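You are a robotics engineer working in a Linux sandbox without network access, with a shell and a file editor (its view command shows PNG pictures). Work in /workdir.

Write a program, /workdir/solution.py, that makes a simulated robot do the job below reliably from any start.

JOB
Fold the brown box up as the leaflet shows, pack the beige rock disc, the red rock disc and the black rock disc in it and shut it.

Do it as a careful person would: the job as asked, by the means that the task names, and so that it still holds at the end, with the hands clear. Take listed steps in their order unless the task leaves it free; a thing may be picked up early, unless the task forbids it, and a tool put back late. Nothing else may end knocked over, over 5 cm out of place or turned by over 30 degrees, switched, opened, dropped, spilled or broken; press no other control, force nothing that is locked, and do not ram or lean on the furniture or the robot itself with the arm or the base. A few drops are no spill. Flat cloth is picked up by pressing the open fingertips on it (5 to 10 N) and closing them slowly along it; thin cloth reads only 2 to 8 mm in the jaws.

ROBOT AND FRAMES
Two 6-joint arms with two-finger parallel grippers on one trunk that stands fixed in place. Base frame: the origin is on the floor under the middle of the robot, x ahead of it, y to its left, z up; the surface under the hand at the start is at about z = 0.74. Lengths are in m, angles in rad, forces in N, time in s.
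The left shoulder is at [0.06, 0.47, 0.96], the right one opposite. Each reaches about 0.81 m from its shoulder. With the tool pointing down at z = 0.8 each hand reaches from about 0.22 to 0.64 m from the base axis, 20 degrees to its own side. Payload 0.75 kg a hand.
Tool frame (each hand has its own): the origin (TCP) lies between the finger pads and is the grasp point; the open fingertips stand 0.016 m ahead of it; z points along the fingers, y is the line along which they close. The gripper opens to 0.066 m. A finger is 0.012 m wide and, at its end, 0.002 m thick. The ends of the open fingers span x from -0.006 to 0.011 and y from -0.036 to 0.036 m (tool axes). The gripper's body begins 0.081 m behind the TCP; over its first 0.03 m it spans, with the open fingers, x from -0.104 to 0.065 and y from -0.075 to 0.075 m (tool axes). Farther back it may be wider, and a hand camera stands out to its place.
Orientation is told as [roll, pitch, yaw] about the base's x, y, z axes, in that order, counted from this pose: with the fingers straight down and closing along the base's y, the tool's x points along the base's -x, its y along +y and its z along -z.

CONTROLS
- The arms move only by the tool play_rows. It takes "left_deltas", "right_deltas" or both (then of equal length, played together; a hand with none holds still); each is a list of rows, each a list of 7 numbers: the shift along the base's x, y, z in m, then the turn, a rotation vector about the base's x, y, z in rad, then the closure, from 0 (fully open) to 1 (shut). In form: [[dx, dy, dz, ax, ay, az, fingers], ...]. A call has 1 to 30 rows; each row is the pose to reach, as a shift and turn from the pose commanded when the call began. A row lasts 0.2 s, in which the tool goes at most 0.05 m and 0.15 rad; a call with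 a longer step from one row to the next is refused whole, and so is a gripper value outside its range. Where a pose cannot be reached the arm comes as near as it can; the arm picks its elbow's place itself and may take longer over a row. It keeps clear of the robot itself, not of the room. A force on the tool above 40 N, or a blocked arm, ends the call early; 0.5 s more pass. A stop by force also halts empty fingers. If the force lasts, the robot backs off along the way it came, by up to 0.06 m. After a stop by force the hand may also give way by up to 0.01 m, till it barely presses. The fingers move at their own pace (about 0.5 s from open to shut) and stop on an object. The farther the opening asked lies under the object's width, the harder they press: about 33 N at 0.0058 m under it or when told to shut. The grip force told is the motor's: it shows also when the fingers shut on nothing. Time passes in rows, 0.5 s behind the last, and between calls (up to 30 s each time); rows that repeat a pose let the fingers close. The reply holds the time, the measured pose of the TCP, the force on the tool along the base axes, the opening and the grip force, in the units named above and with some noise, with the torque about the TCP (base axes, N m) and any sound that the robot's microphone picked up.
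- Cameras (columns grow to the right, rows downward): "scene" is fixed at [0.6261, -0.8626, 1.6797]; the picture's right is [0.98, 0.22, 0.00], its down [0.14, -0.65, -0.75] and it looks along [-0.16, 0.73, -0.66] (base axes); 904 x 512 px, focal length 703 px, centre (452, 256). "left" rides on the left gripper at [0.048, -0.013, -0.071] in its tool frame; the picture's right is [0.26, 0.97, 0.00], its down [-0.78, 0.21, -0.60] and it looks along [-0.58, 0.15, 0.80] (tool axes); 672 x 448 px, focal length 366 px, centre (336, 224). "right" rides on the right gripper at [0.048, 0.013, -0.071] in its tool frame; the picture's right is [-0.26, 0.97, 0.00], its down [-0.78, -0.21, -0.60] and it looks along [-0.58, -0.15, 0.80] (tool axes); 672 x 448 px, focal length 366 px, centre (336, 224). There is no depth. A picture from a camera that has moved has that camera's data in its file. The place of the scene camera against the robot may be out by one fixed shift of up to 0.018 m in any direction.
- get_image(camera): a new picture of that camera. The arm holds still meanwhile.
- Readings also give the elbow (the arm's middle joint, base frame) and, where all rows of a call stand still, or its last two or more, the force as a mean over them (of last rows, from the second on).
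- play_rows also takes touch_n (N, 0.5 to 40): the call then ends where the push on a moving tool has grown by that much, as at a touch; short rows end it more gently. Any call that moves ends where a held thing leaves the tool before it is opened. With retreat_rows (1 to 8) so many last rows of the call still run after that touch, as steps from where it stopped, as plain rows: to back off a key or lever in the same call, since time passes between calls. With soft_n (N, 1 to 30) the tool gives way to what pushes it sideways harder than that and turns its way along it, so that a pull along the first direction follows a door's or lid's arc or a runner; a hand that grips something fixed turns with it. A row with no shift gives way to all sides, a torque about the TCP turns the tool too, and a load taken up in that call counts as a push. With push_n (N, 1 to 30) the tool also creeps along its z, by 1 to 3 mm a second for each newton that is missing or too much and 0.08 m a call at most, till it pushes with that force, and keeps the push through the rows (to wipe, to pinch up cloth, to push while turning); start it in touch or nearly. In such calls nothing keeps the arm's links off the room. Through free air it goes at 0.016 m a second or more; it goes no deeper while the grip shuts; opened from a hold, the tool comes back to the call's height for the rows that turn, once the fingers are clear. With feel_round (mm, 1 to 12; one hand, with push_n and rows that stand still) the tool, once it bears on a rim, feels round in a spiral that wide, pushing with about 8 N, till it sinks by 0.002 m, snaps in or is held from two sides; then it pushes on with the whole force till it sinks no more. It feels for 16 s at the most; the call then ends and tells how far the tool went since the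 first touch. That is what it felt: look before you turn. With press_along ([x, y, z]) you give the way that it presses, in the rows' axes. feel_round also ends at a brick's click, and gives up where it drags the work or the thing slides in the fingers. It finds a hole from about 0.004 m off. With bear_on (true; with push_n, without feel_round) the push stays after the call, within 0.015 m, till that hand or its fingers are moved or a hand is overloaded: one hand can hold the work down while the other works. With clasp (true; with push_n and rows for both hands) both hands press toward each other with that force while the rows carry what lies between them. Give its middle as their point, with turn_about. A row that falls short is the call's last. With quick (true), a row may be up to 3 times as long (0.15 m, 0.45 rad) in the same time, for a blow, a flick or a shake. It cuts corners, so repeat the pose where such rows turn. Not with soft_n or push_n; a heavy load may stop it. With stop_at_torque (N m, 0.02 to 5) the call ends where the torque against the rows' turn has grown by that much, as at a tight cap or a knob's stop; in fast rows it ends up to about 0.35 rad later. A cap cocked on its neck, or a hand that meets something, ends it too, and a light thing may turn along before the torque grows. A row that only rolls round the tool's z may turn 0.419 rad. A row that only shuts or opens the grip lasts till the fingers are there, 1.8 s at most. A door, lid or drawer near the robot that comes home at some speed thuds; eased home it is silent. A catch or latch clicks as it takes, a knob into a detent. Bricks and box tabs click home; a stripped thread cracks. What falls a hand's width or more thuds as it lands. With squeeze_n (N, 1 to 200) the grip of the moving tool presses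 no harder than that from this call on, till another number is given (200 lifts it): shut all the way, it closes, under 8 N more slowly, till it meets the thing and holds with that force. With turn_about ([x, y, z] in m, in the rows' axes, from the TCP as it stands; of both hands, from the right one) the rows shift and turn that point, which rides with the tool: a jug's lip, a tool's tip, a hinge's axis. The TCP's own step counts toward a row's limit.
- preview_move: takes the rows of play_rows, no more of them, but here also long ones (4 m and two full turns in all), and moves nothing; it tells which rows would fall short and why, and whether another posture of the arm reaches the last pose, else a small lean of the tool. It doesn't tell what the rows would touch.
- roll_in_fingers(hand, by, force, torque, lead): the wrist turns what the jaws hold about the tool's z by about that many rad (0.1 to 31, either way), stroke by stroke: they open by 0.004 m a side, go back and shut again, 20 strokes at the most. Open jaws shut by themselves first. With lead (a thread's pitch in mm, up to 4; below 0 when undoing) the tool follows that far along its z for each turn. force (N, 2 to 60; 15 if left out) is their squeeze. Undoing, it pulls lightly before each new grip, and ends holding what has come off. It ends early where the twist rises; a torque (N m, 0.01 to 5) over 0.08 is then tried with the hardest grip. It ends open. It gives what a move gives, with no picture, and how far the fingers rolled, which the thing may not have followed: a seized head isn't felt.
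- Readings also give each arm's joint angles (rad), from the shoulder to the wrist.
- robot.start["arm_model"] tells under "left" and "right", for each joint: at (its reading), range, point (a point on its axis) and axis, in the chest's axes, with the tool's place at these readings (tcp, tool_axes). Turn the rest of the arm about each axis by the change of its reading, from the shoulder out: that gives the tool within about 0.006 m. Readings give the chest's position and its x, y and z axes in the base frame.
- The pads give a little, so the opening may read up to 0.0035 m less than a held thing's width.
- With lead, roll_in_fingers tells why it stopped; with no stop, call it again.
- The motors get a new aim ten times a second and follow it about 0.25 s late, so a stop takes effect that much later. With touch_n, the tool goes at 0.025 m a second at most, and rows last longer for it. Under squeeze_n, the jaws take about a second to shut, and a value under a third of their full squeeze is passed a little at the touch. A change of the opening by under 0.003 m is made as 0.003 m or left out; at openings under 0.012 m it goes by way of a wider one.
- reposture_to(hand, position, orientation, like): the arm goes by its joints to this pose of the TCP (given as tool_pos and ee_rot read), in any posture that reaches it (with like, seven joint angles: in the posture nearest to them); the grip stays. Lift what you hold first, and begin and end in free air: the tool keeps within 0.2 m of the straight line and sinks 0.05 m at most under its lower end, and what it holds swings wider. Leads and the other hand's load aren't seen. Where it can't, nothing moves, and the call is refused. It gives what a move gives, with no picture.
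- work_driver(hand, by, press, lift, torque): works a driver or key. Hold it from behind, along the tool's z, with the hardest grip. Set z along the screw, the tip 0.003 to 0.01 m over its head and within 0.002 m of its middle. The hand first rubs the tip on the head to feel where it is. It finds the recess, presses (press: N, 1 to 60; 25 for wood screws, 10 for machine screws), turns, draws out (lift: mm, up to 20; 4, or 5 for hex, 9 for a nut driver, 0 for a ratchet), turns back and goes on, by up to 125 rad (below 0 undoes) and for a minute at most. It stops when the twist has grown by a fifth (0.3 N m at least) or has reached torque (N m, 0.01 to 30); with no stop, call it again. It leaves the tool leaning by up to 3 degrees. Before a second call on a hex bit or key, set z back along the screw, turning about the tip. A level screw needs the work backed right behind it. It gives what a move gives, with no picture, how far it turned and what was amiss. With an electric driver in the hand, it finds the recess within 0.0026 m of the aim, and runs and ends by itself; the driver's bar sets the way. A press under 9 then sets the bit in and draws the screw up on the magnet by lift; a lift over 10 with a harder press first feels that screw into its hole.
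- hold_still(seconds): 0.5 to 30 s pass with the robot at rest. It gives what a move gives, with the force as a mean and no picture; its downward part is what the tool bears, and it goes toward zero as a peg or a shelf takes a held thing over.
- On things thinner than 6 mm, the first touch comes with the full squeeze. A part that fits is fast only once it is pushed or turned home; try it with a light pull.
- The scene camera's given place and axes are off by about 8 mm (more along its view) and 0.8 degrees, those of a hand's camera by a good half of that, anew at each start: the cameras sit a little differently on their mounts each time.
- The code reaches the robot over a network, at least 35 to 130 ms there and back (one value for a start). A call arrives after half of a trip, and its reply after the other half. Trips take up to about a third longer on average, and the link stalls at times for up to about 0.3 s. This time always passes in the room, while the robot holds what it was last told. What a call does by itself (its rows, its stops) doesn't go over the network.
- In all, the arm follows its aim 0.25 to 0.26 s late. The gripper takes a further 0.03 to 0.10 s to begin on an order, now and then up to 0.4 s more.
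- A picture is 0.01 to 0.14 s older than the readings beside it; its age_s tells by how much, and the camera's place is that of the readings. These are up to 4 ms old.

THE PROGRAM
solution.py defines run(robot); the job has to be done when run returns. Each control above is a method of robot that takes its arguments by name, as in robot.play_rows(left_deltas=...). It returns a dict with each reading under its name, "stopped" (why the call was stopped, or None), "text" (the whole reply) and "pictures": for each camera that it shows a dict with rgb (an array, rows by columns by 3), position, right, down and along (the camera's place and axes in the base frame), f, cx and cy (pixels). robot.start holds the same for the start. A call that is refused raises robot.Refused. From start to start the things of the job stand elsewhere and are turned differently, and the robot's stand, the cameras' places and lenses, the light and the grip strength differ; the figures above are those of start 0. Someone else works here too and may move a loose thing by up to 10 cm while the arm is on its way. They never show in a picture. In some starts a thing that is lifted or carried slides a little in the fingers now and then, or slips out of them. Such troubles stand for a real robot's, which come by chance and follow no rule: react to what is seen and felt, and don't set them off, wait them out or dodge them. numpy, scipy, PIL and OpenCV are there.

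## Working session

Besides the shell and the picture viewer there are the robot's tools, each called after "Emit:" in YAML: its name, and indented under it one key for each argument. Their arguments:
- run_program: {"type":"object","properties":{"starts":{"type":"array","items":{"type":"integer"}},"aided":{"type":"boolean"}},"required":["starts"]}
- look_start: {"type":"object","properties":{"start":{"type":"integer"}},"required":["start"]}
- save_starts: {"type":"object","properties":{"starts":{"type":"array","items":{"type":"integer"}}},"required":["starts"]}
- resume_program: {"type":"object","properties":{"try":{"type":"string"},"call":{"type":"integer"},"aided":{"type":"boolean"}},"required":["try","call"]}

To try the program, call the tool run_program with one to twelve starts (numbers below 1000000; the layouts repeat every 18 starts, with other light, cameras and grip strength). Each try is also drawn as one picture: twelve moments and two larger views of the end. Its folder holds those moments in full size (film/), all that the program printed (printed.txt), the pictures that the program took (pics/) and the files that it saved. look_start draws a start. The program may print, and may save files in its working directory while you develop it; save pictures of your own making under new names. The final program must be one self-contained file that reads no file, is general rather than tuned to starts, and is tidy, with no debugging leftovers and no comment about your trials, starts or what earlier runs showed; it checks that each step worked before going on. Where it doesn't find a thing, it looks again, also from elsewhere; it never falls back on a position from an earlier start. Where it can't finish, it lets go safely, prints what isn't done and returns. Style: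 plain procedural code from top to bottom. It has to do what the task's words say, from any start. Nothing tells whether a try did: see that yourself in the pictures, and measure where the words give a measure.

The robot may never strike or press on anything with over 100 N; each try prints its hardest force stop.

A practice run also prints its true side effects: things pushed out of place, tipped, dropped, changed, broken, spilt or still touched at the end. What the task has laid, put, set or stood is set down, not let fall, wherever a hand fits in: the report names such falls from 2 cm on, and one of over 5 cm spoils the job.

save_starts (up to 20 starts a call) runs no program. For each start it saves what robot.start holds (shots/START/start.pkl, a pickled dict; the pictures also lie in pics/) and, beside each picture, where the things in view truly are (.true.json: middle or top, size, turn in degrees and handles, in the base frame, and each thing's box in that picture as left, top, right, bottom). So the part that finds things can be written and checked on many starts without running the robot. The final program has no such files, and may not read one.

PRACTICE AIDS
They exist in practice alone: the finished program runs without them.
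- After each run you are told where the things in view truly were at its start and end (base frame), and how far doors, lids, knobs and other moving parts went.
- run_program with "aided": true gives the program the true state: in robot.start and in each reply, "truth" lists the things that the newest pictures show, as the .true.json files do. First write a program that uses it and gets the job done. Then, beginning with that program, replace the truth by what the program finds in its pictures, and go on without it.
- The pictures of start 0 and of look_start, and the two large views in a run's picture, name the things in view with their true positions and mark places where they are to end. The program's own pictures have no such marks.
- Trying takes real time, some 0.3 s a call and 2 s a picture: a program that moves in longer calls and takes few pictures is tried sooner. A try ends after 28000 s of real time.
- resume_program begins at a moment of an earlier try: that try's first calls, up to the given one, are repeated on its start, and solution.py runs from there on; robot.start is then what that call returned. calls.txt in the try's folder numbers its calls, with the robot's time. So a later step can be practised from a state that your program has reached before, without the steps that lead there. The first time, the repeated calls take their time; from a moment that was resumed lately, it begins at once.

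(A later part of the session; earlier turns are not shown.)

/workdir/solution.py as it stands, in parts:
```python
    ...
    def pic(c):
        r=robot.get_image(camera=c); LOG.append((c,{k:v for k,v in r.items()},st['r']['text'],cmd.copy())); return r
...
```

View /workdir/v/a.png

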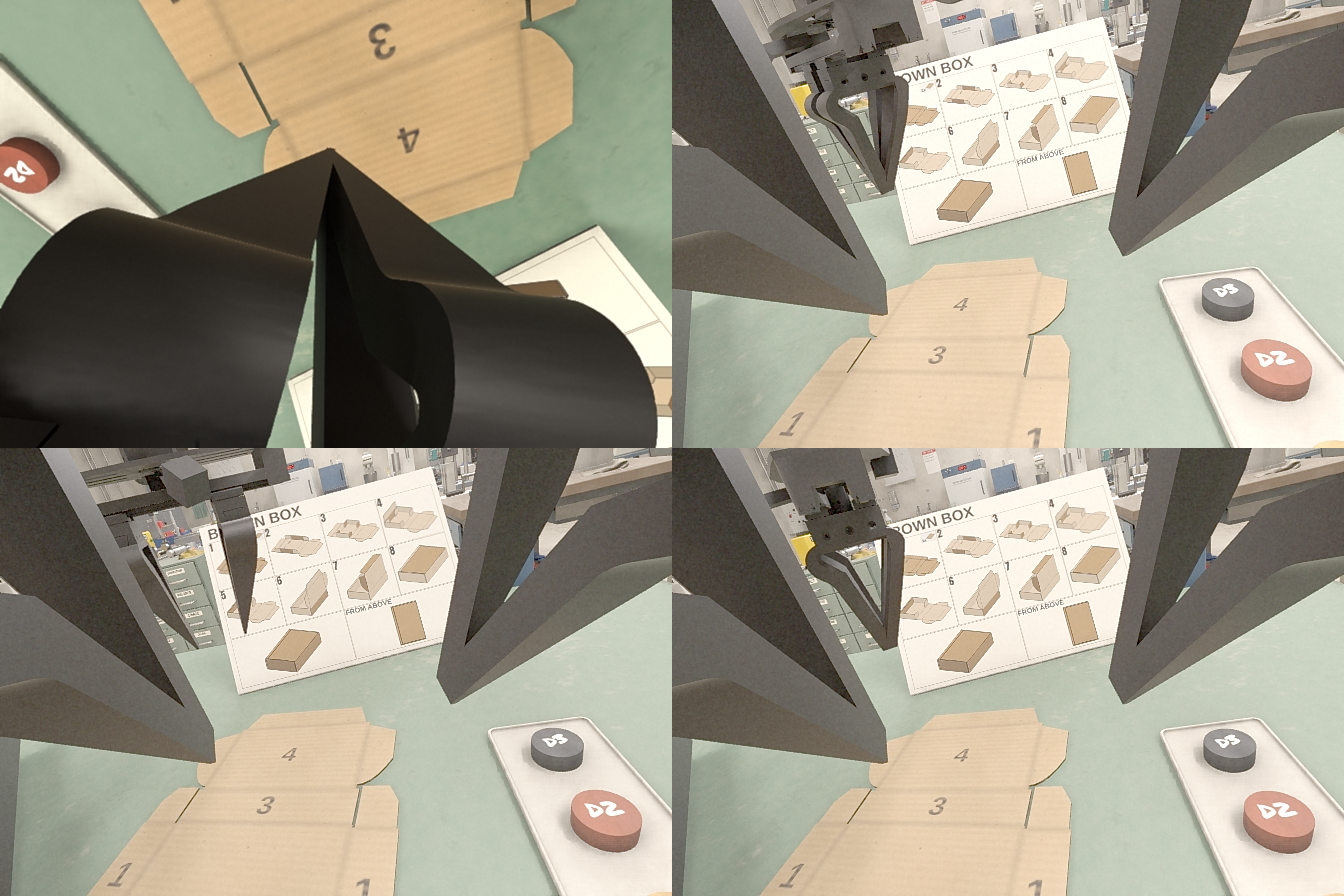

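View /workdir/v/b.png

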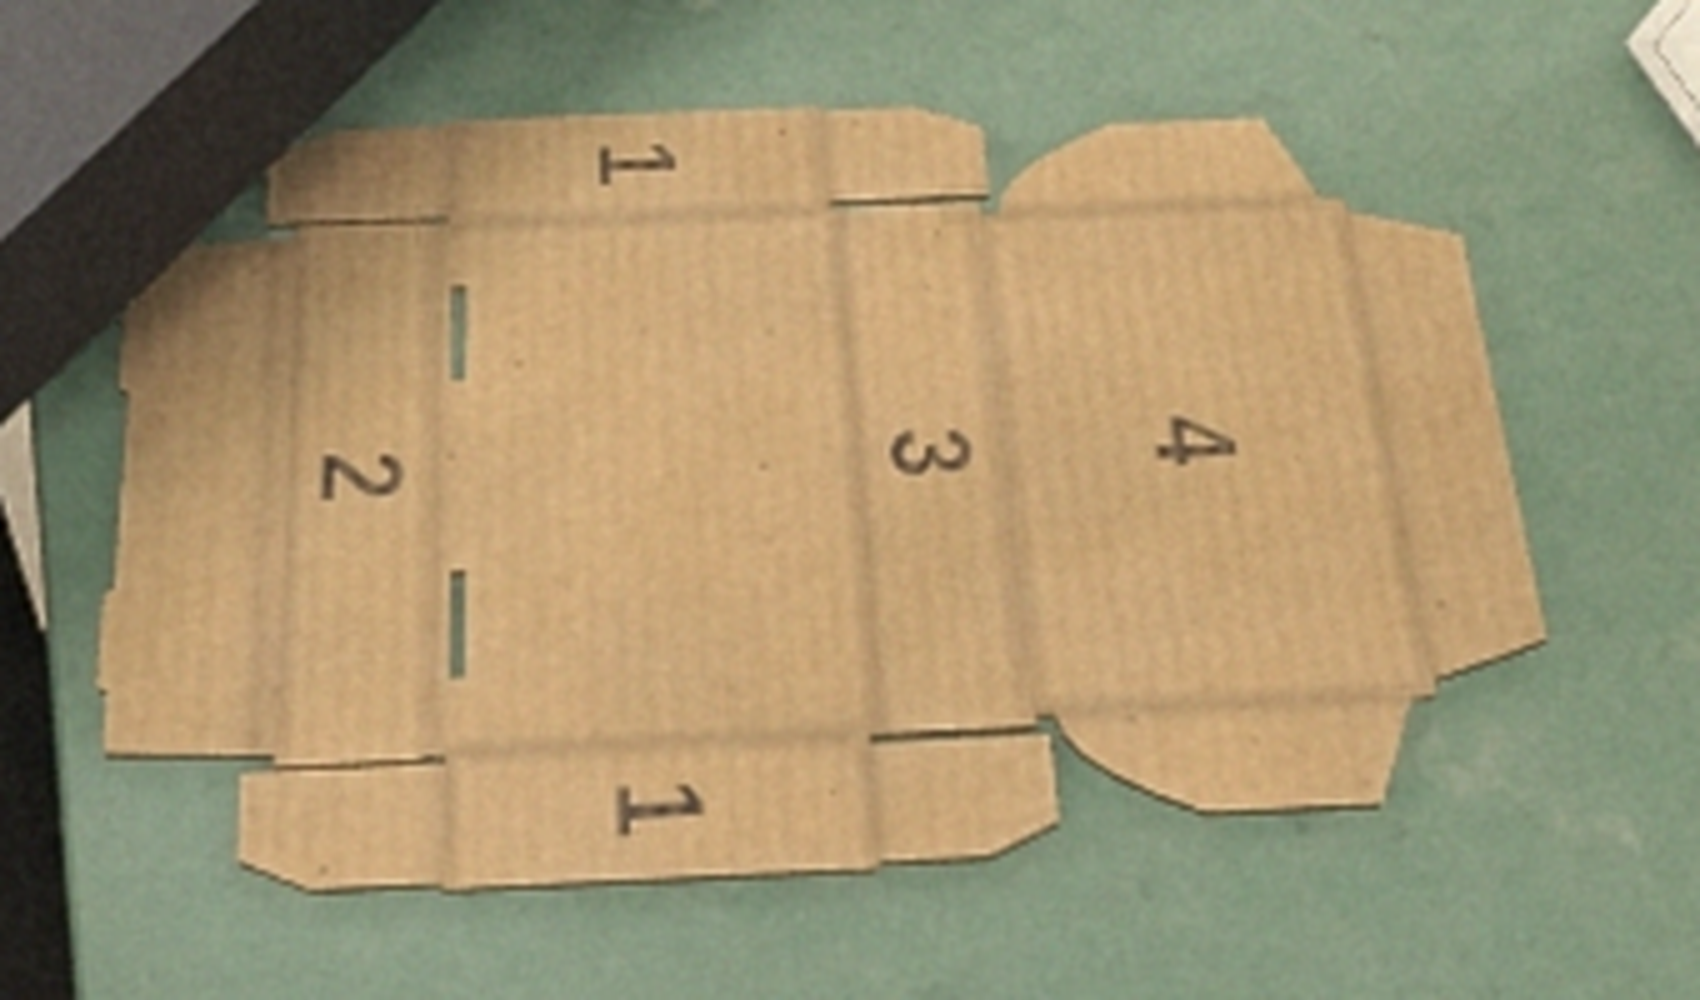

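```bash
cd /workdir; mkdir -p dev; cat > dev/rect.py <<'EOF'
import numpy as np, cv2, pickle, json
L=pickle.load(open('runs/003_start17/log.pkl','rb'))
def rect(pic,c,yaw,z=0.743,s=3000):
    X,Y=np.meshgrid(np.arange(-0.17,0.17,1/s),np.arange(0.28,-0.18,-1/s))
    cy,sy=np.cos(yaw),np.sin(yaw)
    P=np.stack([c[0]+cy*X-sy*Y,c[1]+sy*X+cy*Y,0*X+z],-1)-pic['position']
    d=P@np.array(pic['along'])
    u=pic['cx']+pic['f']*(P@np.array(pic['right']))/d; v=pic['cy']+pic['f']*(P@np.array(pic['down']))/d
    im=cv2.remap(pic['rgb'],(u-.5).astype('f4'),(v-.5).astype('f4'),cv2.INTER_CUBIC)
    for x in np.arange(-0.16,0.17,0.02):
        for y in np.arange(-0.16,0.28,0.02):
            cv2.circle(im,(int((x+0.17)*s),int((0.28-y)*s)),2 if abs(x)>1e-6 and abs(y)>1e-6 else 4,(255,0,0),-1)
    return im
a=rect(L[0][1]['pictures']['scene'],(0.323,0.096),np.radians(-53))
b=rect(L[2][1]['pictures']['left'],(0.323,0.096),np.radians(-53))
cv2.imwrite('v/a.png',np.hstack([a,b])[...,::-1])
print(L[2][1]['truth'])
EOF
python3 dev/rect.py
```

```text
[{'name': 'brown box', 'centre': [0.323, 0.096, 0.741], 'size': [0.193, 0.123, 0.003], 'yaw': -53.0, 'tilt': 0, 'foot_top_z': [0.74, 0.743]}, {'name': 'rock disc', 'centre': [0.495, -0.156, 0.753], 'size': [0.042, 0.042, 0.018], 'yaw': -60.0, 'tilt': 0, 'foot_top_z': [0.744, 0.762]}, {'name': 'brown box inside', 'top': [0.325, 0.097, 0.743], 'size': [0.166, 0.086], 'yaw': -53.0}, {'name': 'rock disc', 'centre': [0.552, -0.099, 0.753], 'size': [0.042, 0.042, 0.018], 'yaw': -45.0, 'tilt': 0, 'foot_top_z': [0.744, 0.762]}, {'name': 'rock disc', 'centre': [0.608, -0.043, 0.753], 'size': [0.042, 0.042, 0.018], 'yaw': -30.0, 'tilt': 0, 'foot_top_z': [0.744, 0.762]}, {'name': 'brown box back wall', 'centre': [0.39, 0.147, 0.741], 'moves': 'turns', 'axis':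 [0.61, -0.8, 0.0], 'pivot': [0.372, 0.134, 0.741], 'now': -0.0, 'shut_open': [90.0, 0.0]}, {'name': 'brown box front wall', 'centre': [0.257, 0.046, 0.741], 'moves': 'turns', 'axis': [-0.61, 0.8, 0.0], 'pivot': [0.275, 0.059, 0.741], 'now': -0.0, 'shut_open': [90.0, 0.0]}, {'name': 'brown box left side', 'centre': [0.252, 0.19, 0.741], 'moves': 'turns', 'axis': [0.8, 0.61, 0.0], 'pivot': [0.265, 0.173, 0.741], 'now': 0.0, 'shut_open': [90.0, 0.0]}, {'name': 'brown box wall top', 'centre': [0.237, 0.031, 0.741], 'moves': 'turns', 'axis': [-0.61, 0.8, 0.0], 'pivot': [0.24, 0.033, 0.741], 'now': -0.0, 'shut_open': [90.0, 0.0]}, {'name': 'brown box right side', 'centre': [0.395, 0.002, 0.741], 'moves': 'turns', 'axis': [-0.8, -0.61, 0.0], 'pivot': [0.382, 0.019, 0.741], 'now': 0.0, 'shut_open': [90.0, 0.0]}, {'name': 'brown box left back ear', 'centre': [0.318, 0.24, 0.741], 'handles': [[0.337, 0.244, 0.741]], 'moves': 'turns', 'axis': [0.61, -0.8, 0.0], 'pivot': [0.298, 0.226, 0.741], 'now': 0.0, 'shut_open': [90.0, 0.0]}, {'name': 'brown box inner wall', 'centre': [0.218, 0.016, 0.741], 'handles': [[0.208, 0.008, 0.741]], 'moves': 'turns', 'axis': [-0.61, 0.8, 0.0], 'pivot': [0.235, 0.029, 0.741], 'now': 0.0, 'shut_open': [90.0, 0.0]}, {'name': 'brown box right back ear', 'centre': [0.461, 0.053, 0.741], 'handles': [[0.473, 0.067, 0.741]], 'moves': 'turns', 'axis': [0.61, -0.8, 0.0], 'pivot': [0.442, 0.037, 0.741], 'now': 0.0, 'shut_open': [90.0, 0.0]}, {'name': 'brown box left front ear', 'centre': [0.184, 0.138, 0.741], 'handles': [[0.173, 0.119, 0.741]], 'moves': 'turns', 'axis': [-0.61, 0.8, 0.0], 'pivot': [0.205, 0.155, 0.741], 'now': -0.0, 'shut_open': [90.0, 0.0]}, {'name': 'brown box right front ear', 'centre': [0.327, -0.049, 0.741], 'handles': [[0.308, -0.059, 0.741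]], 'moves': 'turns', 'axis': [-0.61, 0.8, 0.0], 'pivot': [0.349, -0.034, 0.741], 'now': -0.0, 'shut_open': [90.0, 0.0]}, {'name': 'brown box lid', 'centre': [0.452, 0.194, 0.741], 'moves': 'turns', 'axis': [0.61, -0.8, 0.0], 'pivot': [0.407, 0.16, 0.741], 'now': -0.0, 'shut_open': [90.0, 0.0]}]
```

View /workdir/v/a.png

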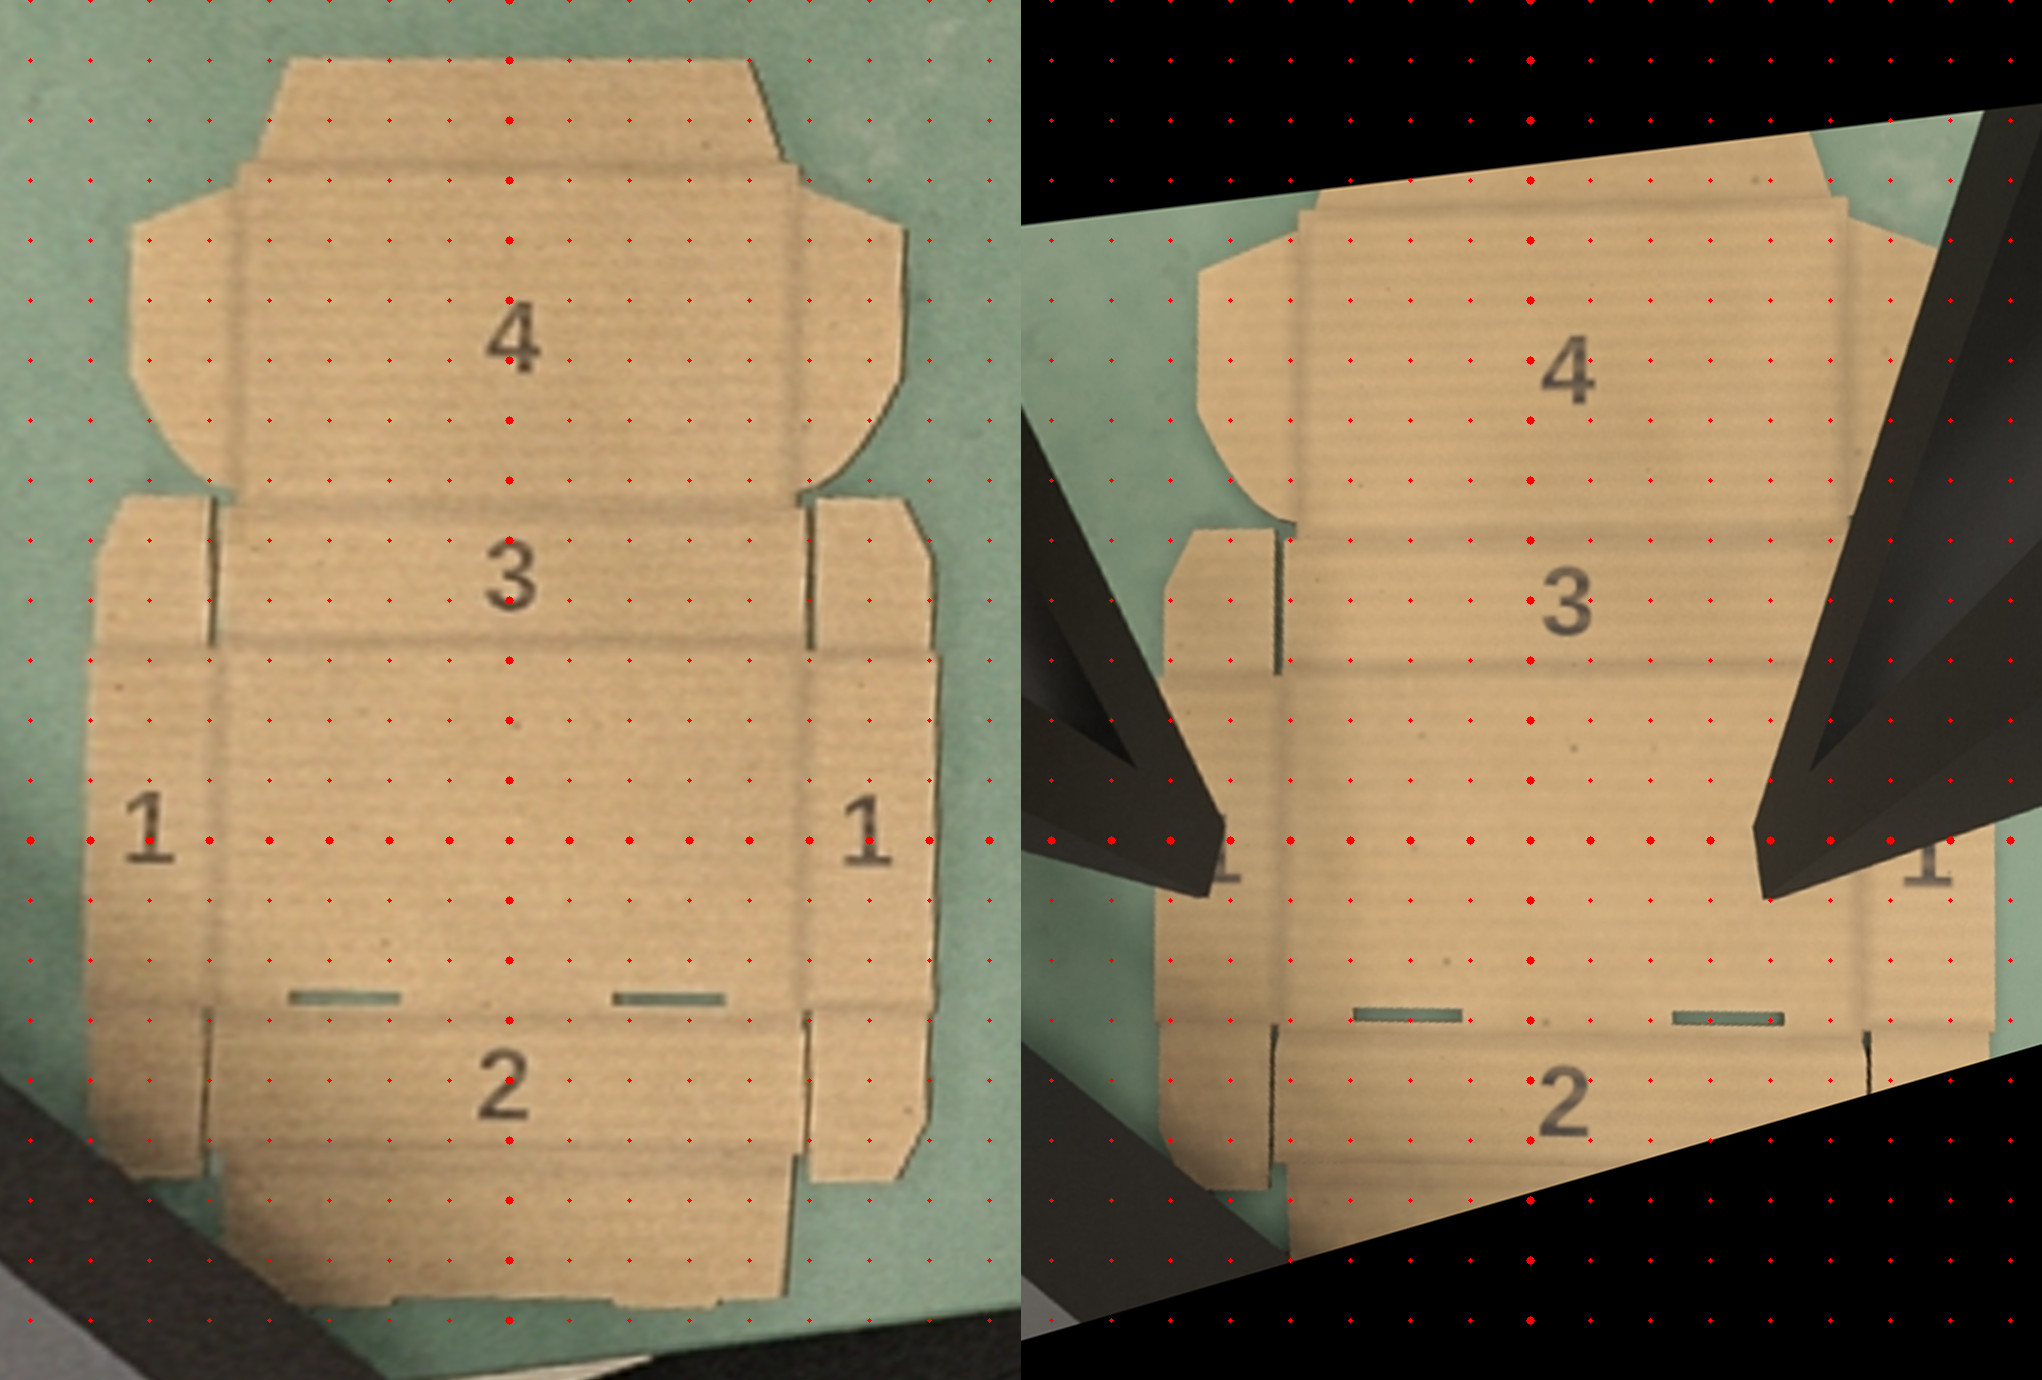

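```bash
cd /workdir; cat > dev/kin.py <<'EOF'
import numpy as np
from scipy.spatial.transform import Rotation as Rot
R0=np.diag([-1.,1,-1])
def rpy(a): return Rot.from_euler('xyz',a).as_matrix()@R0
def expm(w): return Rot.from_rotvec(w).as_matrix()
def logm(R): return Rot.from_matrix(R).as_rotvec()
def unit(v): v=np.asarray(v,float); return v/np.linalg.norm(v)
J6=[0,1,3,4,5,6]
def arm_model(start,h):
    m=start['arm_model'][h]
    return dict(at=np.array(m['at'])[J6],pt=np.array(m['point'])[J6]+[0,0,0.96],ax=np.array([unit(m['axis'][j]) for j in J6]),
       rng=np.array(m['range'])[J6],tcp=np.array(m['tcp'])+[0,0,0.96],R=Rot.from_matrix(np.array(m['tool_axes']).T).as_matrix())
def rodr(a,t):
    K=np.array([[0,-a[2],a[1]],[a[2],0,-a[0]],[-a[1],a[0],0]])
    return np.eye(3)+np.sin(t)*K+(1-np.cos(t))*K@K
def fk(m,q):
    R=np.eye(3); t=np.zeros(3); P=[];A=[]
    for j in range(6):
        p=R@m['pt'][j]+t; a=R@m['ax'][j]; P.append(p);A.append(a)
        Q=rodr(a,q[j]-m['at'][j]); R=Q@R; t=Q@(t-p)+p
    return R@m['tcp']+t,R@m['R'],np.array(P),np.array(A)
def jac(p,P,A): return np.vstack([np.cross(A,p-P).T,A.T])
def ik(m,p,R,q=None,it=60):
    q=(m['at'] if q is None else q).copy()
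    for _ in range(it):
        pp,RR,P,A=fk(m,q); e=np.r_[p-pp,0.2*logm(R@RR.T)]
        if np.linalg.norm(e)<1e-5: break
        J=jac(pp,P,A); J[3:]*=0.2
        d=J.T@np.linalg.solve(J@J.T+1e-4*np.eye(6),e); d*=min(1,0.4/np.abs(d).max())
        q=np.clip(q+d,m['rng'][:,0],m['rng'][:,1])
    return q,np.linalg.norm(e)
EOF
cat > dev/t1.py <<'EOF'
import pickle,sys; sys.path.insert(0,'dev')
from kin import *
np.set_printoptions(precision=4,suppress=True)
for s in (0,2,17):
  st=pickle.load(open(f'shots/{s}/start.pkl','rb'))
  for h in ('left','right'):
    m=arm_model(st,h); p,R,P,A=fk(m,np.array([0,0,np.pi/2,0,0,0])); print(h,p,R.ravel()); 
    if s==0: print(P,A)
    pic=st['pictures'][h]; Rt=rpy(st[h+'_ee_rot']); print('cam',Rt.T@(np.array(pic['position'])-st[h+'_tool_pos']),(Rt.T@np.array([pic['right'],pic['down'],pic['along']]).T).T.ravel(),pic['f'])
L=pickle.load(open('runs/003_start17/log.pkl','rb'))
m=arm_model(st,'left')
import re
for c,r,text,cmd in L[:10]:
    d={l.split(':')[0]:l.split(':')[1] for l in text.split('\n')}
    q=np.array(eval(d['left_joint angles']))[J6]; p,R,_,_=fk(m,q)
    print(p-eval(d['left_tool_pos']),logm(R@rpy(eval(d['left_ee_rot'])).T))
EOF
python3 dev/t1.py
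```

```text
left [0.6192 0.47   1.26  ] [ 0.0007 -0.      1.     -0.0009  1.      0.     -1.     -0.0009  0.0007]
[[0.06   0.47   0.912 ]
 [0.06   0.47   0.96  ]
 [0.1196 0.4699 1.26  ]
 [0.3196 0.47   1.26  ]
 [0.4195 0.47   1.26  ]
 [0.5242 0.47   1.2599]] [[ 0.      0.     -1.    ]
 [-0.      1.      0.    ]
 [-0.      1.      0.    ]
 [-1.     -0.0001  0.0001]
 [ 0.      1.     -0.    ]
 [-1.      0.      0.0001]]
cam [ 0.0484 -0.0136 -0.071 ] [ 0.2553  0.9668 -0.0003 -0.7761  0.2048 -0.5964 -0.5765  0.1525  0.8027] 365.5
right [ 0.6193 -0.47    1.2601] [ 0.0008  0.0001  1.      0.0008  1.     -0.0001 -1.      0.0008  0.0008]
[[ 0.06   -0.47    0.9119]
 [ 0.06   -0.47    0.96  ]
 [ 0.1196 -0.47    1.26  ]
 [ 0.3195 -0.47    1.26  ]
 [ 0.4196 -0.4701  1.26  ]
 [ 0.5243 -0.47    1.26  ]] [[ 0.      0.      1.    ]
 [ 0.      1.      0.    ]
 [ 0.      1.      0.    ]
 [ 1.     -0.0001 -0.    ]
 [ 0.0001  1.     -0.0001]
 [ 1.     -0.     -0.0001]]
cam [ 0.0483  0.0132 -0.0708] [-0.2562  0.9666 -0.0013 -0.7752 -0.2061 -0.5973 -0.5776 -0.1521  0.802 ] 365.5
left [0.6194 0.47   1.2601] [ 0.0006  0.      1.     -0.0007  1.     -0.     -1.     -0.0007  0.0006]
cam [ 0.0484 -0.0137 -0.0715] [ 0.2552  0.9668 -0.0005 -0.7761  0.2044 -0.5966 -0.5766  0.1527  0.8026] 365.5
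right [ 0.6193 -0.47    1.2601] [ 0.0009 -0.0001  1.      0.0009  1.      0.0001 -1.      0.0009  0.0009]
cam [ 0.0452  0.0126 -0.0667] [-0.2568  0.9665  0.0002 -0.7761 -0.2063 -0.5959 -0.5759 -0.1531  0.803 ] 365.5
left [0.6193 0.47   1.26  ] [ 0.0008 -0.0001  1.     -0.0007  1.      0.0001 -1.     -0.0007  0.0008]
cam [ 0.0483 -0.0135 -0.0715] [ 0.2559  0.9667 -0.0021 -0.7765  0.2044 -0.5961 -0.5759  0.1542  0.8029] 365.5
right [ 0.6193 -0.4701  1.2601] [ 0.0008  0.0001  1.      0.0008  1.     -0.0001 -1.      0.0008  0.0008]
cam [ 0.0483  0.0132 -0.0708] [-0.2557  0.9668 -0.0005 -0.7762 -0.2056 -0.5959 -0.5762 -0.1519  0.8031] 365.5
[-0.     -0.0001  0.    ] [-0.0001 -0.0005 -0.0011]
[-0.0001 -0.0003 -0.0002] [ 0.0003 -0.0001 -0.0009]
[-0.0001 -0.     -0.0005] [ 0.0002 -0.0014  0.0006]
[0.0003 0.0002 0.0002] [ 0.0004 -0.      0.0008]
[-0.0002 -0.0002 -0.0001] [ 0.0007  0.0007 -0.0004]
[ 0.0005  0.     -0.0002] [ 0.001  -0.0006  0.0009]
[ 0.     -0.0001  0.0002] [-0.0019 -0.0004 -0.0002]
[-0.     -0.0002  0.0002] [-0.0003 -0.0001  0.0003]
[ 0.0003 -0.0001 -0.0001] [-0.0028  0.0003  0.0007]
[-0.0004 -0.0004  0.0003] [-0.001  -0.0003 -0.0004]
```

```bash
cd /workdir; cat > dev/t1.py <<'EOF'
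import pickle,sys; sys.path.insert(0,'dev')
from kin import *
np.set_printoptions(precision=4,suppress=True,linewidth=200)
for s in range(18):
  st=pickle.load(open(f'shots/{s}/start.pkl','rb'))
  for h in ('left','right'):
    pic=st['pictures'][h]; Rt=rpy(st[h+'_ee_rot']); print(s,h,Rt.T@(np.array(pic['position'])-st[h+'_tool_pos']),(Rt.T@np.array(pic['along'])),pic['f'],pic['rgb'].shape,st['pictures']['scene']['f'])
from PIL import Image
im=Image.new('RGB',(336*6,224*6))
for s in range(18):
  for k,h in enumerate(('left','right')):
    i=s*2+k
    im.paste(Image.open(f'shots/{s}/pics/000_{h}.png').resize((336,224)),((i%6)*336,(i//6)*224))
im.save('v/a.png')
EOF
python3 dev/t1.py
```

```text
0 left [ 0.0484 -0.0136 -0.071 ] [-0.5765  0.1525  0.8027] 365.5 (448, 672, 3) 703.4
0 right [ 0.0483  0.0132 -0.0708] [-0.5776 -0.1521  0.802 ] 365.5 (448, 672, 3) 703.4
1 left [ 0.0488 -0.0138 -0.0709] [-0.5781  0.1539  0.8014] 365.5 (448, 672, 3) 703.4
1 right [ 0.0485  0.0131 -0.0707] [-0.5767 -0.1527  0.8025] 365.5 (448, 672, 3) 703.4
2 left [ 0.0484 -0.0137 -0.0715] [-0.5766  0.1527  0.8026] 365.5 (448, 672, 3) 703.4
2 right [ 0.0452  0.0126 -0.0667] [-0.5759 -0.1531  0.803 ] 365.5 (448, 672, 3) 703.4
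3 left [ 0.0486 -0.0137 -0.0711] [-0.5771  0.1551  0.8018] 365.5 (448, 672, 3) 605.8
3 right [ 0.0482  0.0132 -0.0707] [-0.5773 -0.151   0.8025] 365.5 (448, 672, 3) 605.8
4 left [ 0.0484 -0.0137 -0.0711] [-0.5758  0.152   0.8034] 365.5 (448, 672, 3) 700.1
4 right [ 0.0484  0.0131 -0.0708] [-0.5764 -0.1531  0.8028] 365.5 (448, 672, 3) 700.1
5 left [ 0.0486 -0.0138 -0.0713] [-0.5773  0.1529  0.8022] 365.5 (448, 672, 3) 606.1
5 right [ 0.0484  0.0134 -0.071 ] [-0.5762 -0.1532  0.8029] 365.5 (448, 672, 3) 606.1
6 left [ 0.0482 -0.0137 -0.0714] [-0.5767  0.1523  0.8027] 365.5 (448, 672, 3) 551.2
6 right [ 0.0483  0.0131 -0.0707] [-0.5773 -0.1538  0.8018] 365.5 (448, 672, 3) 551.2
7 left [ 0.0488 -0.0136 -0.0712] [-0.5773  0.1532  0.802 ] 365.5 (448, 672, 3) 703.4
7 right [ 0.0484  0.013  -0.0707] [-0.5772 -0.153   0.8022] 365.5 (448, 672, 3) 703.4
8 left [ 0.0484 -0.0137 -0.0713] [-0.5778  0.1544  0.8015] 365.5 (448, 672, 3) 703.4
8 right [ 0.0482  0.0134 -0.071 ] [-0.5773 -0.1513  0.8025] 365.5 (448, 672, 3) 703.4
9 left [ 0.0487 -0.0135 -0.0712] [-0.5771  0.155   0.8019] 365.5 (448, 672, 3) 688.0
9 right [ 0.0483  0.0129 -0.0706] [-0.5766 -0.1514  0.8029] 365.5 (448, 672, 3) 688.0
10 left [ 0.0484 -0.0137 -0.0714] [-0.5772  0.1549  0.8019] 365.5 (448, 672, 3) 703.4
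10 right [ 0.0481  0.0132 -0.0709] [-0.5768 -0.1502  0.803 ] 365.5 (448, 672, 3) 703.4
11 left [ 0.0486 -0.0137 -0.0711] [-0.5778  0.152   0.802 ] 365.5 (448, 672, 3) 703.4
11 right [ 0.0483  0.0132 -0.0708] [-0.5776 -0.1524  0.8019] 365.5 (448, 672, 3) 703.4
12 left [ 0.0487 -0.0137 -0.0713] [-0.5773  0.1538  0.802 ] 365.5 (448, 672, 3) 703.4
12 right [ 0.0483  0.0132 -0.0708] [-0.5769 -0.153   0.8024] 365.5 (448, 672, 3) 703.4
13 left [ 0.0486 -0.0136 -0.0712] [-0.5771  0.1511  0.8025] 365.5 (448, 672, 3) 611.5
13 right [ 0.0482  0.0132 -0.0708] [-0.5771 -0.153   0.8022] 365.5 (448, 672, 3) 611.5
14 left [ 0.0484 -0.0137 -0.071 ] [-0.5772  0.1527  0.8022] 365.5 (448, 672, 3) 690.5
14 right [ 0.0483  0.0131 -0.0705] [-0.5779 -0.153   0.8016] 365.5 (448, 672, 3) 690.5
15 left [ 0.0485 -0.0137 -0.0712] [-0.5769  0.1526  0.8024] 365.5 (448, 672, 3) 646.9
15 right [ 0.0483  0.0133 -0.071 ] [-0.5772 -0.1533  0.802 ] 365.5 (448, 672, 3) 646.9
16 left [ 0.0486 -0.0137 -0.0715] [-0.5765  0.1535  0.8026] 365.5 (448, 672, 3) 594.9
16 right [ 0.0483  0.013  -0.0707] [-0.5774 -0.1517  0.8021] 365.5 (448, 672, 3) 594.9
17 left [ 0.0483 -0.0135 -0.0715] [-0.5759  0.1542  0.8029] 365.5 (448, 672, 3) 703.4
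17 right [ 0.0483  0.0132 -0.0708] [-0.5762 -0.1519  0.8031] 365.5 (448, 672, 3) 703.4
```

View /workdir/v/a.png

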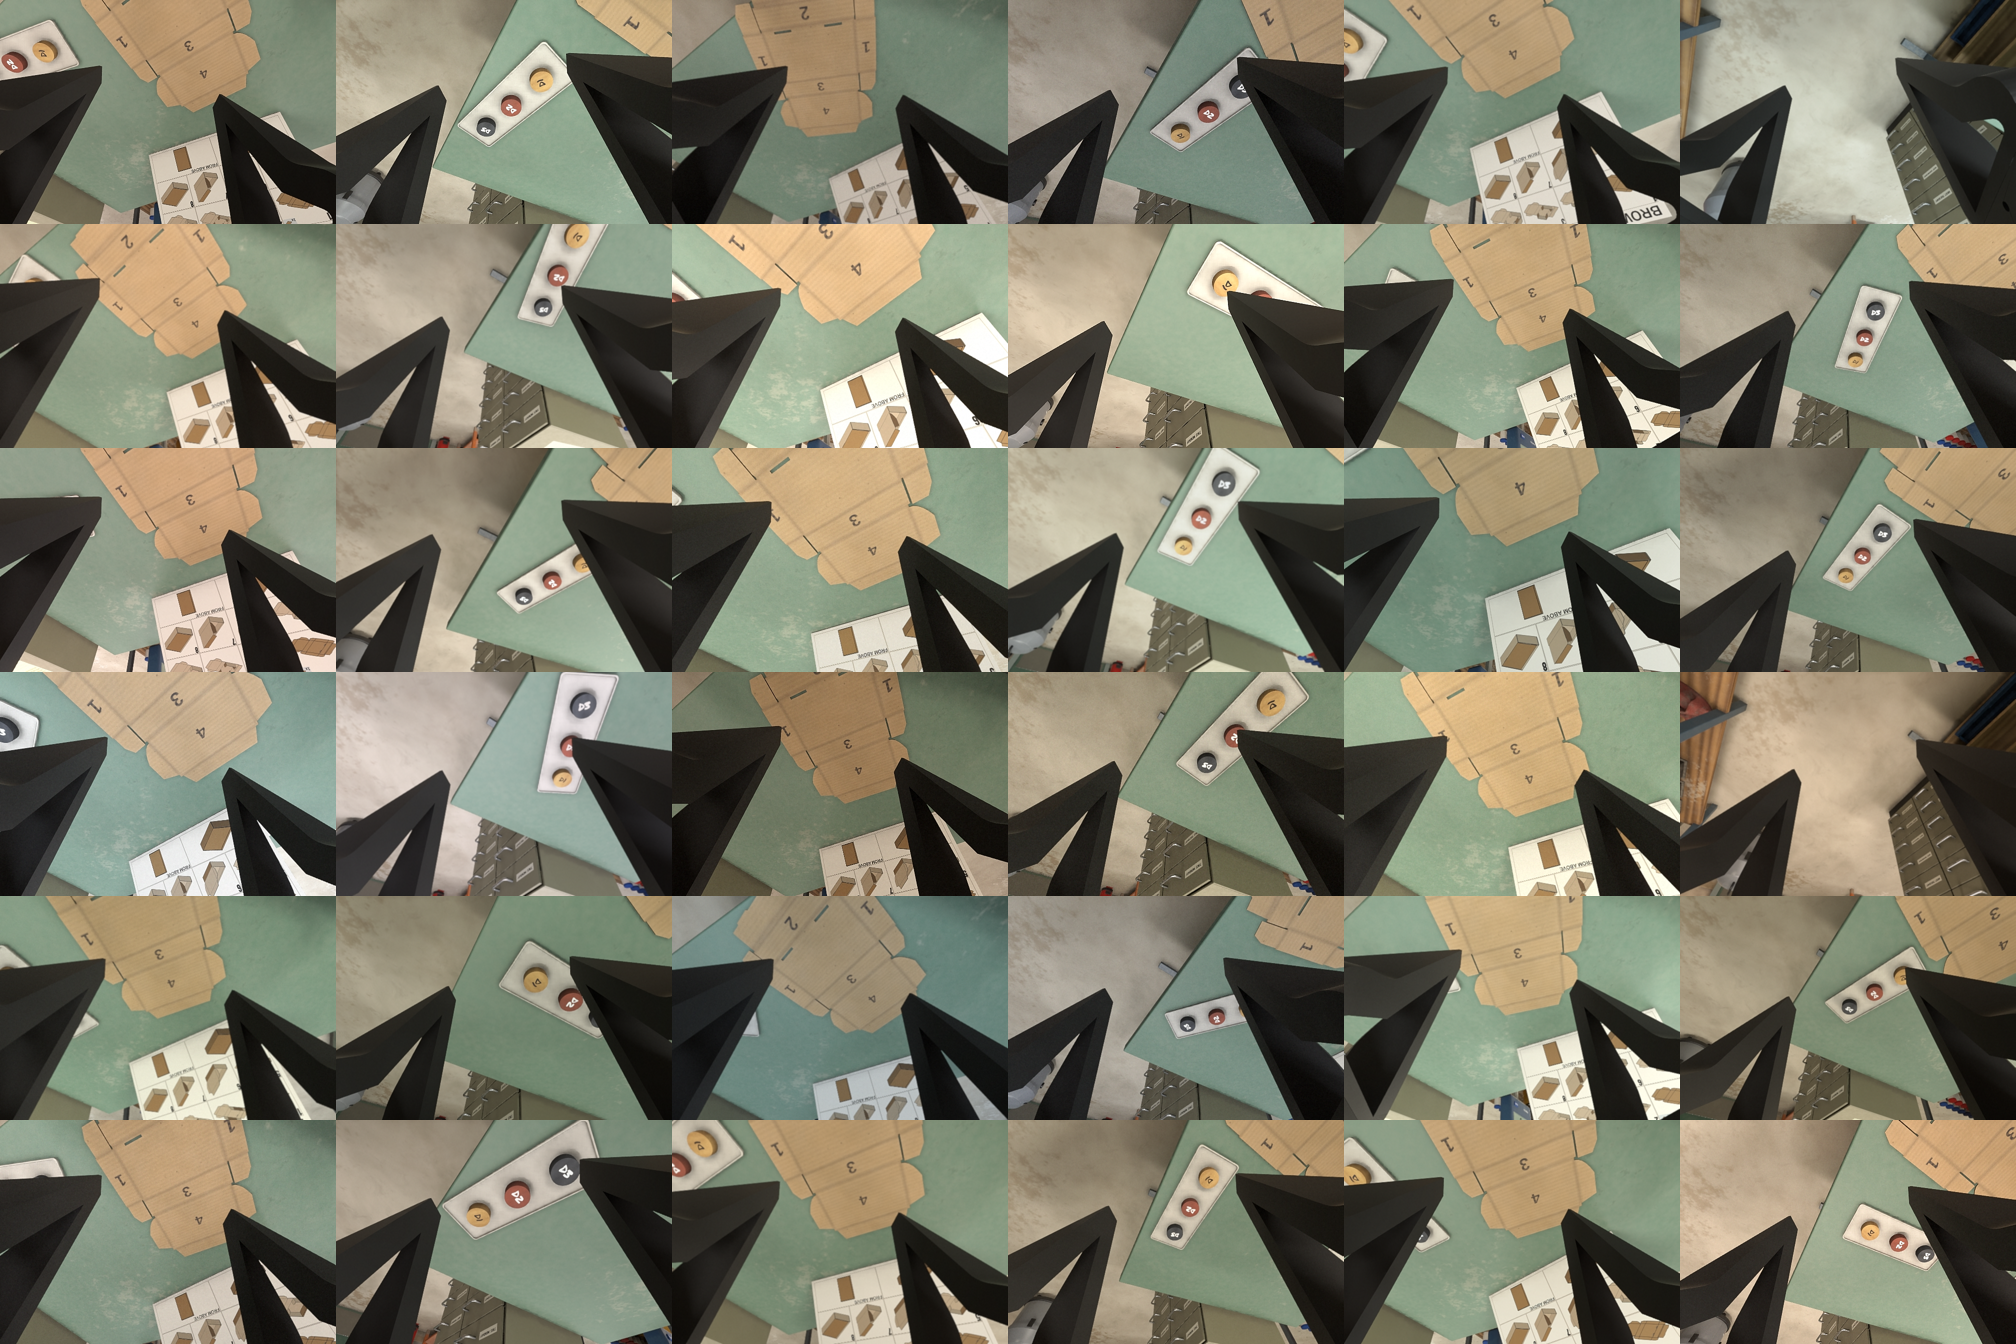

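```bash
cd /workdir; cat > dev/kin.py <<'EOF'
import numpy as np
from scipy.spatial.transform import Rotation as Rot
R0=np.diag([-1.,1,-1])
def rpy(a): return Rot.from_euler('xyz',a).as_matrix()@R0
def expm(w): return Rot.from_rotvec(w).as_matrix()
def logm(R): return Rot.from_matrix(R).as_rotvec()
def unit(v): v=np.asarray(v,float); return v/np.linalg.norm(v)
J6=[0,1,3,4,5,6]
def nominal(h):
    s=1 if h=='left' else -1; y=0.47*s
    return dict(at=np.array([0,0,np.pi/2,0,0,0]),pt=np.array([[.06,y,.912],[.06,y,.96],[.1196,y,1.26],[.3196,y,1.26],[.4195,y,1.26],[.5242,y,1.26]]),
      ax=np.array([[0,0,-s],[0,1,0],[0,1,0],[-s,0,0],[0,1,0],[-s,0,0]],float),tcp=np.array([.6193,y,1.26]),R=np.array([[0,0,1.],[0,1,0],[-1,0,0]]),
      rng=np.array([[-3.05,3.05],[-1.815,1.2217],[.035,3.106],[-3.05,3.05],[-1.8326,2.199],[-3.05,3.05]]))
ARM={h:nominal(h) for h in ('left','right')}
def rodr(a,t):
    K=np.array([[0,-a[2],a[1]],[a[2],0,-a[0]],[-a[1],a[0],0]])
    return np.eye(3)+np.sin(t)*K+(1-np.cos(t))*K@K
def fk(m,q):
    R=np.eye(3); t=np.zeros(3); P=[];A=[]
    for j in range(6):
        p=R@m['pt'][j]+t; a=R@m['ax'][j]; P.append(p);A.append(a)
        Q=rodr(a,q[j]-m['at'][j]); R=Q@R; t=Q@(t-p)+p
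    return R@m['tcp']+t,R@m['R'],np.array(P),np.array(A)
def jac(p,P,A): return np.vstack([np.cross(A,p-P).T,A.T])
def ik(m,p,R,q=None,it=60):
    q=(np.array([.9,.4,1.2,0,1.5,.9]) if q is None else q).copy()
    for _ in range(it):
        pp,RR,P,A=fk(m,q); e=np.r_[p-pp,0.2*logm(R@RR.T)]
        if np.linalg.norm(e)<1e-5: break
        J=jac(pp,P,A); J[3:]*=0.2
        d=J.T@np.linalg.solve(J@J.T+1e-4*np.eye(6),e); d*=min(1,0.4/np.abs(d).max())
        q=np.clip(q+d,m['rng'][:,0],m['rng'][:,1])
    return q,np.linalg.norm(e)
EOF
cat > solution.py <<'EOF'
import sys,pickle; sys.path.insert(0,'/workdir/dev')
from kin import *
LOG=[]
def run(robot):
    st={'r':robot.start}
    cmd={h:[np.array(robot.start[h+'_tool_pos']),R0.copy()] for h in ('left','right')}
    grip={'left':0,'right':0}
    def go(h,p,R,g=None,v=0.04):
        p0,Ra=cmd[h]; d=np.array(p)-p0; w=logm(R@Ra.T)
        n=int(max(1,np.ceil(np.linalg.norm(d)/v),np.ceil(np.linalg.norm(w)/0.13)))
        if g is not None: grip[h]=g
        rows=[list(d*k/n)+list(w*k/n)+[grip[h]] for k in list(range(1,n+1))+[n,n]]
        r=robot.play_rows(**{h+'_deltas':rows}); cmd[h]=[np.array(p),R]; st['r']=r
        if r['stopped'] or 'short' in r['text']: print(r['text'])
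        return r
    def pic(c):
        r=robot.get_image(camera=c); LOG.append((c,dict(r),dict(st['r']),dict(cmd))); return r
    b=[t for t in robot.start['truth'] if t['name']=='brown box'][0]
    c=np.array(b['centre']); yaw=np.radians(b['yaw']); Y=np.array([-np.sin(yaw),np.cos(yaw),0])
    park={'left':[0.33,0.40,1.08],'right':[0.35,-0.40,1.08]}
    go('left',park['left'],R0); go('right',park['right'],R0); pic('scene')
    rng=np.random.default_rng(1)
    for h in ('left','right'):
        m=ARM[h]; n=0; s=1 if h=='left' else -1
        cam=np.array([0.048,-0.013*s,-0.071]); look=unit([-0.577,0.153*s,0.802]); down=np.array([-.776,.205*s,-.596])
        look=unit(look-0.2*down)
        q=np.array(st['r'][h+'_joint angles'])[J6]
        while n<30:
            R=Rot.from_euler('z',rng.uniform(-1.2,1.2)+(0.2 if s>0 else 0.9)).as_matrix()@rpy([rng.uniform(-.6,.6),rng.uniform(-.4,.7),0])
            tg=c+Y*rng.uniform(0,0.1)+np.r_[rng.uniform(-.03,.03,2),0]
            p=tg-R@look*rng.uniform(0.2,0.36)-R@cam
            if p[2]<0.82 or p[0]<0.25 or (p-R[:,2]*0.12)[0]<0.27 or (p-c)@Y>0.15 or (p-R[:,2]*0.15-c)@Y>0.15: continue
            ok=True; qq=q
            p0,Ra=cmd[h]; w=logm(R@Ra.T)
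            for k in np.linspace(0.1,1,10):
                qq,e=ik(m,p0+(p-p0)*k,expm(w*k)@Ra,qq)
                if e>1e-4 or qq[1]>1.15 or qq[2]<0.3 or qq[4]<0.3 or abs(qq[5])>2.9: ok=False;break
            if not ok: continue
            q=qq; go(h,p,R); pic(h); n+=1
        for g in (0.25,0.5,0.75,1):
            go(h,*cmd[h],g); go(h,*cmd[h],g); pic(h)
        go(h,park[h],R0,0)
    pickle.dump(LOG,open('log.pkl','wb'))
EOF
```

```text
(no output)
```

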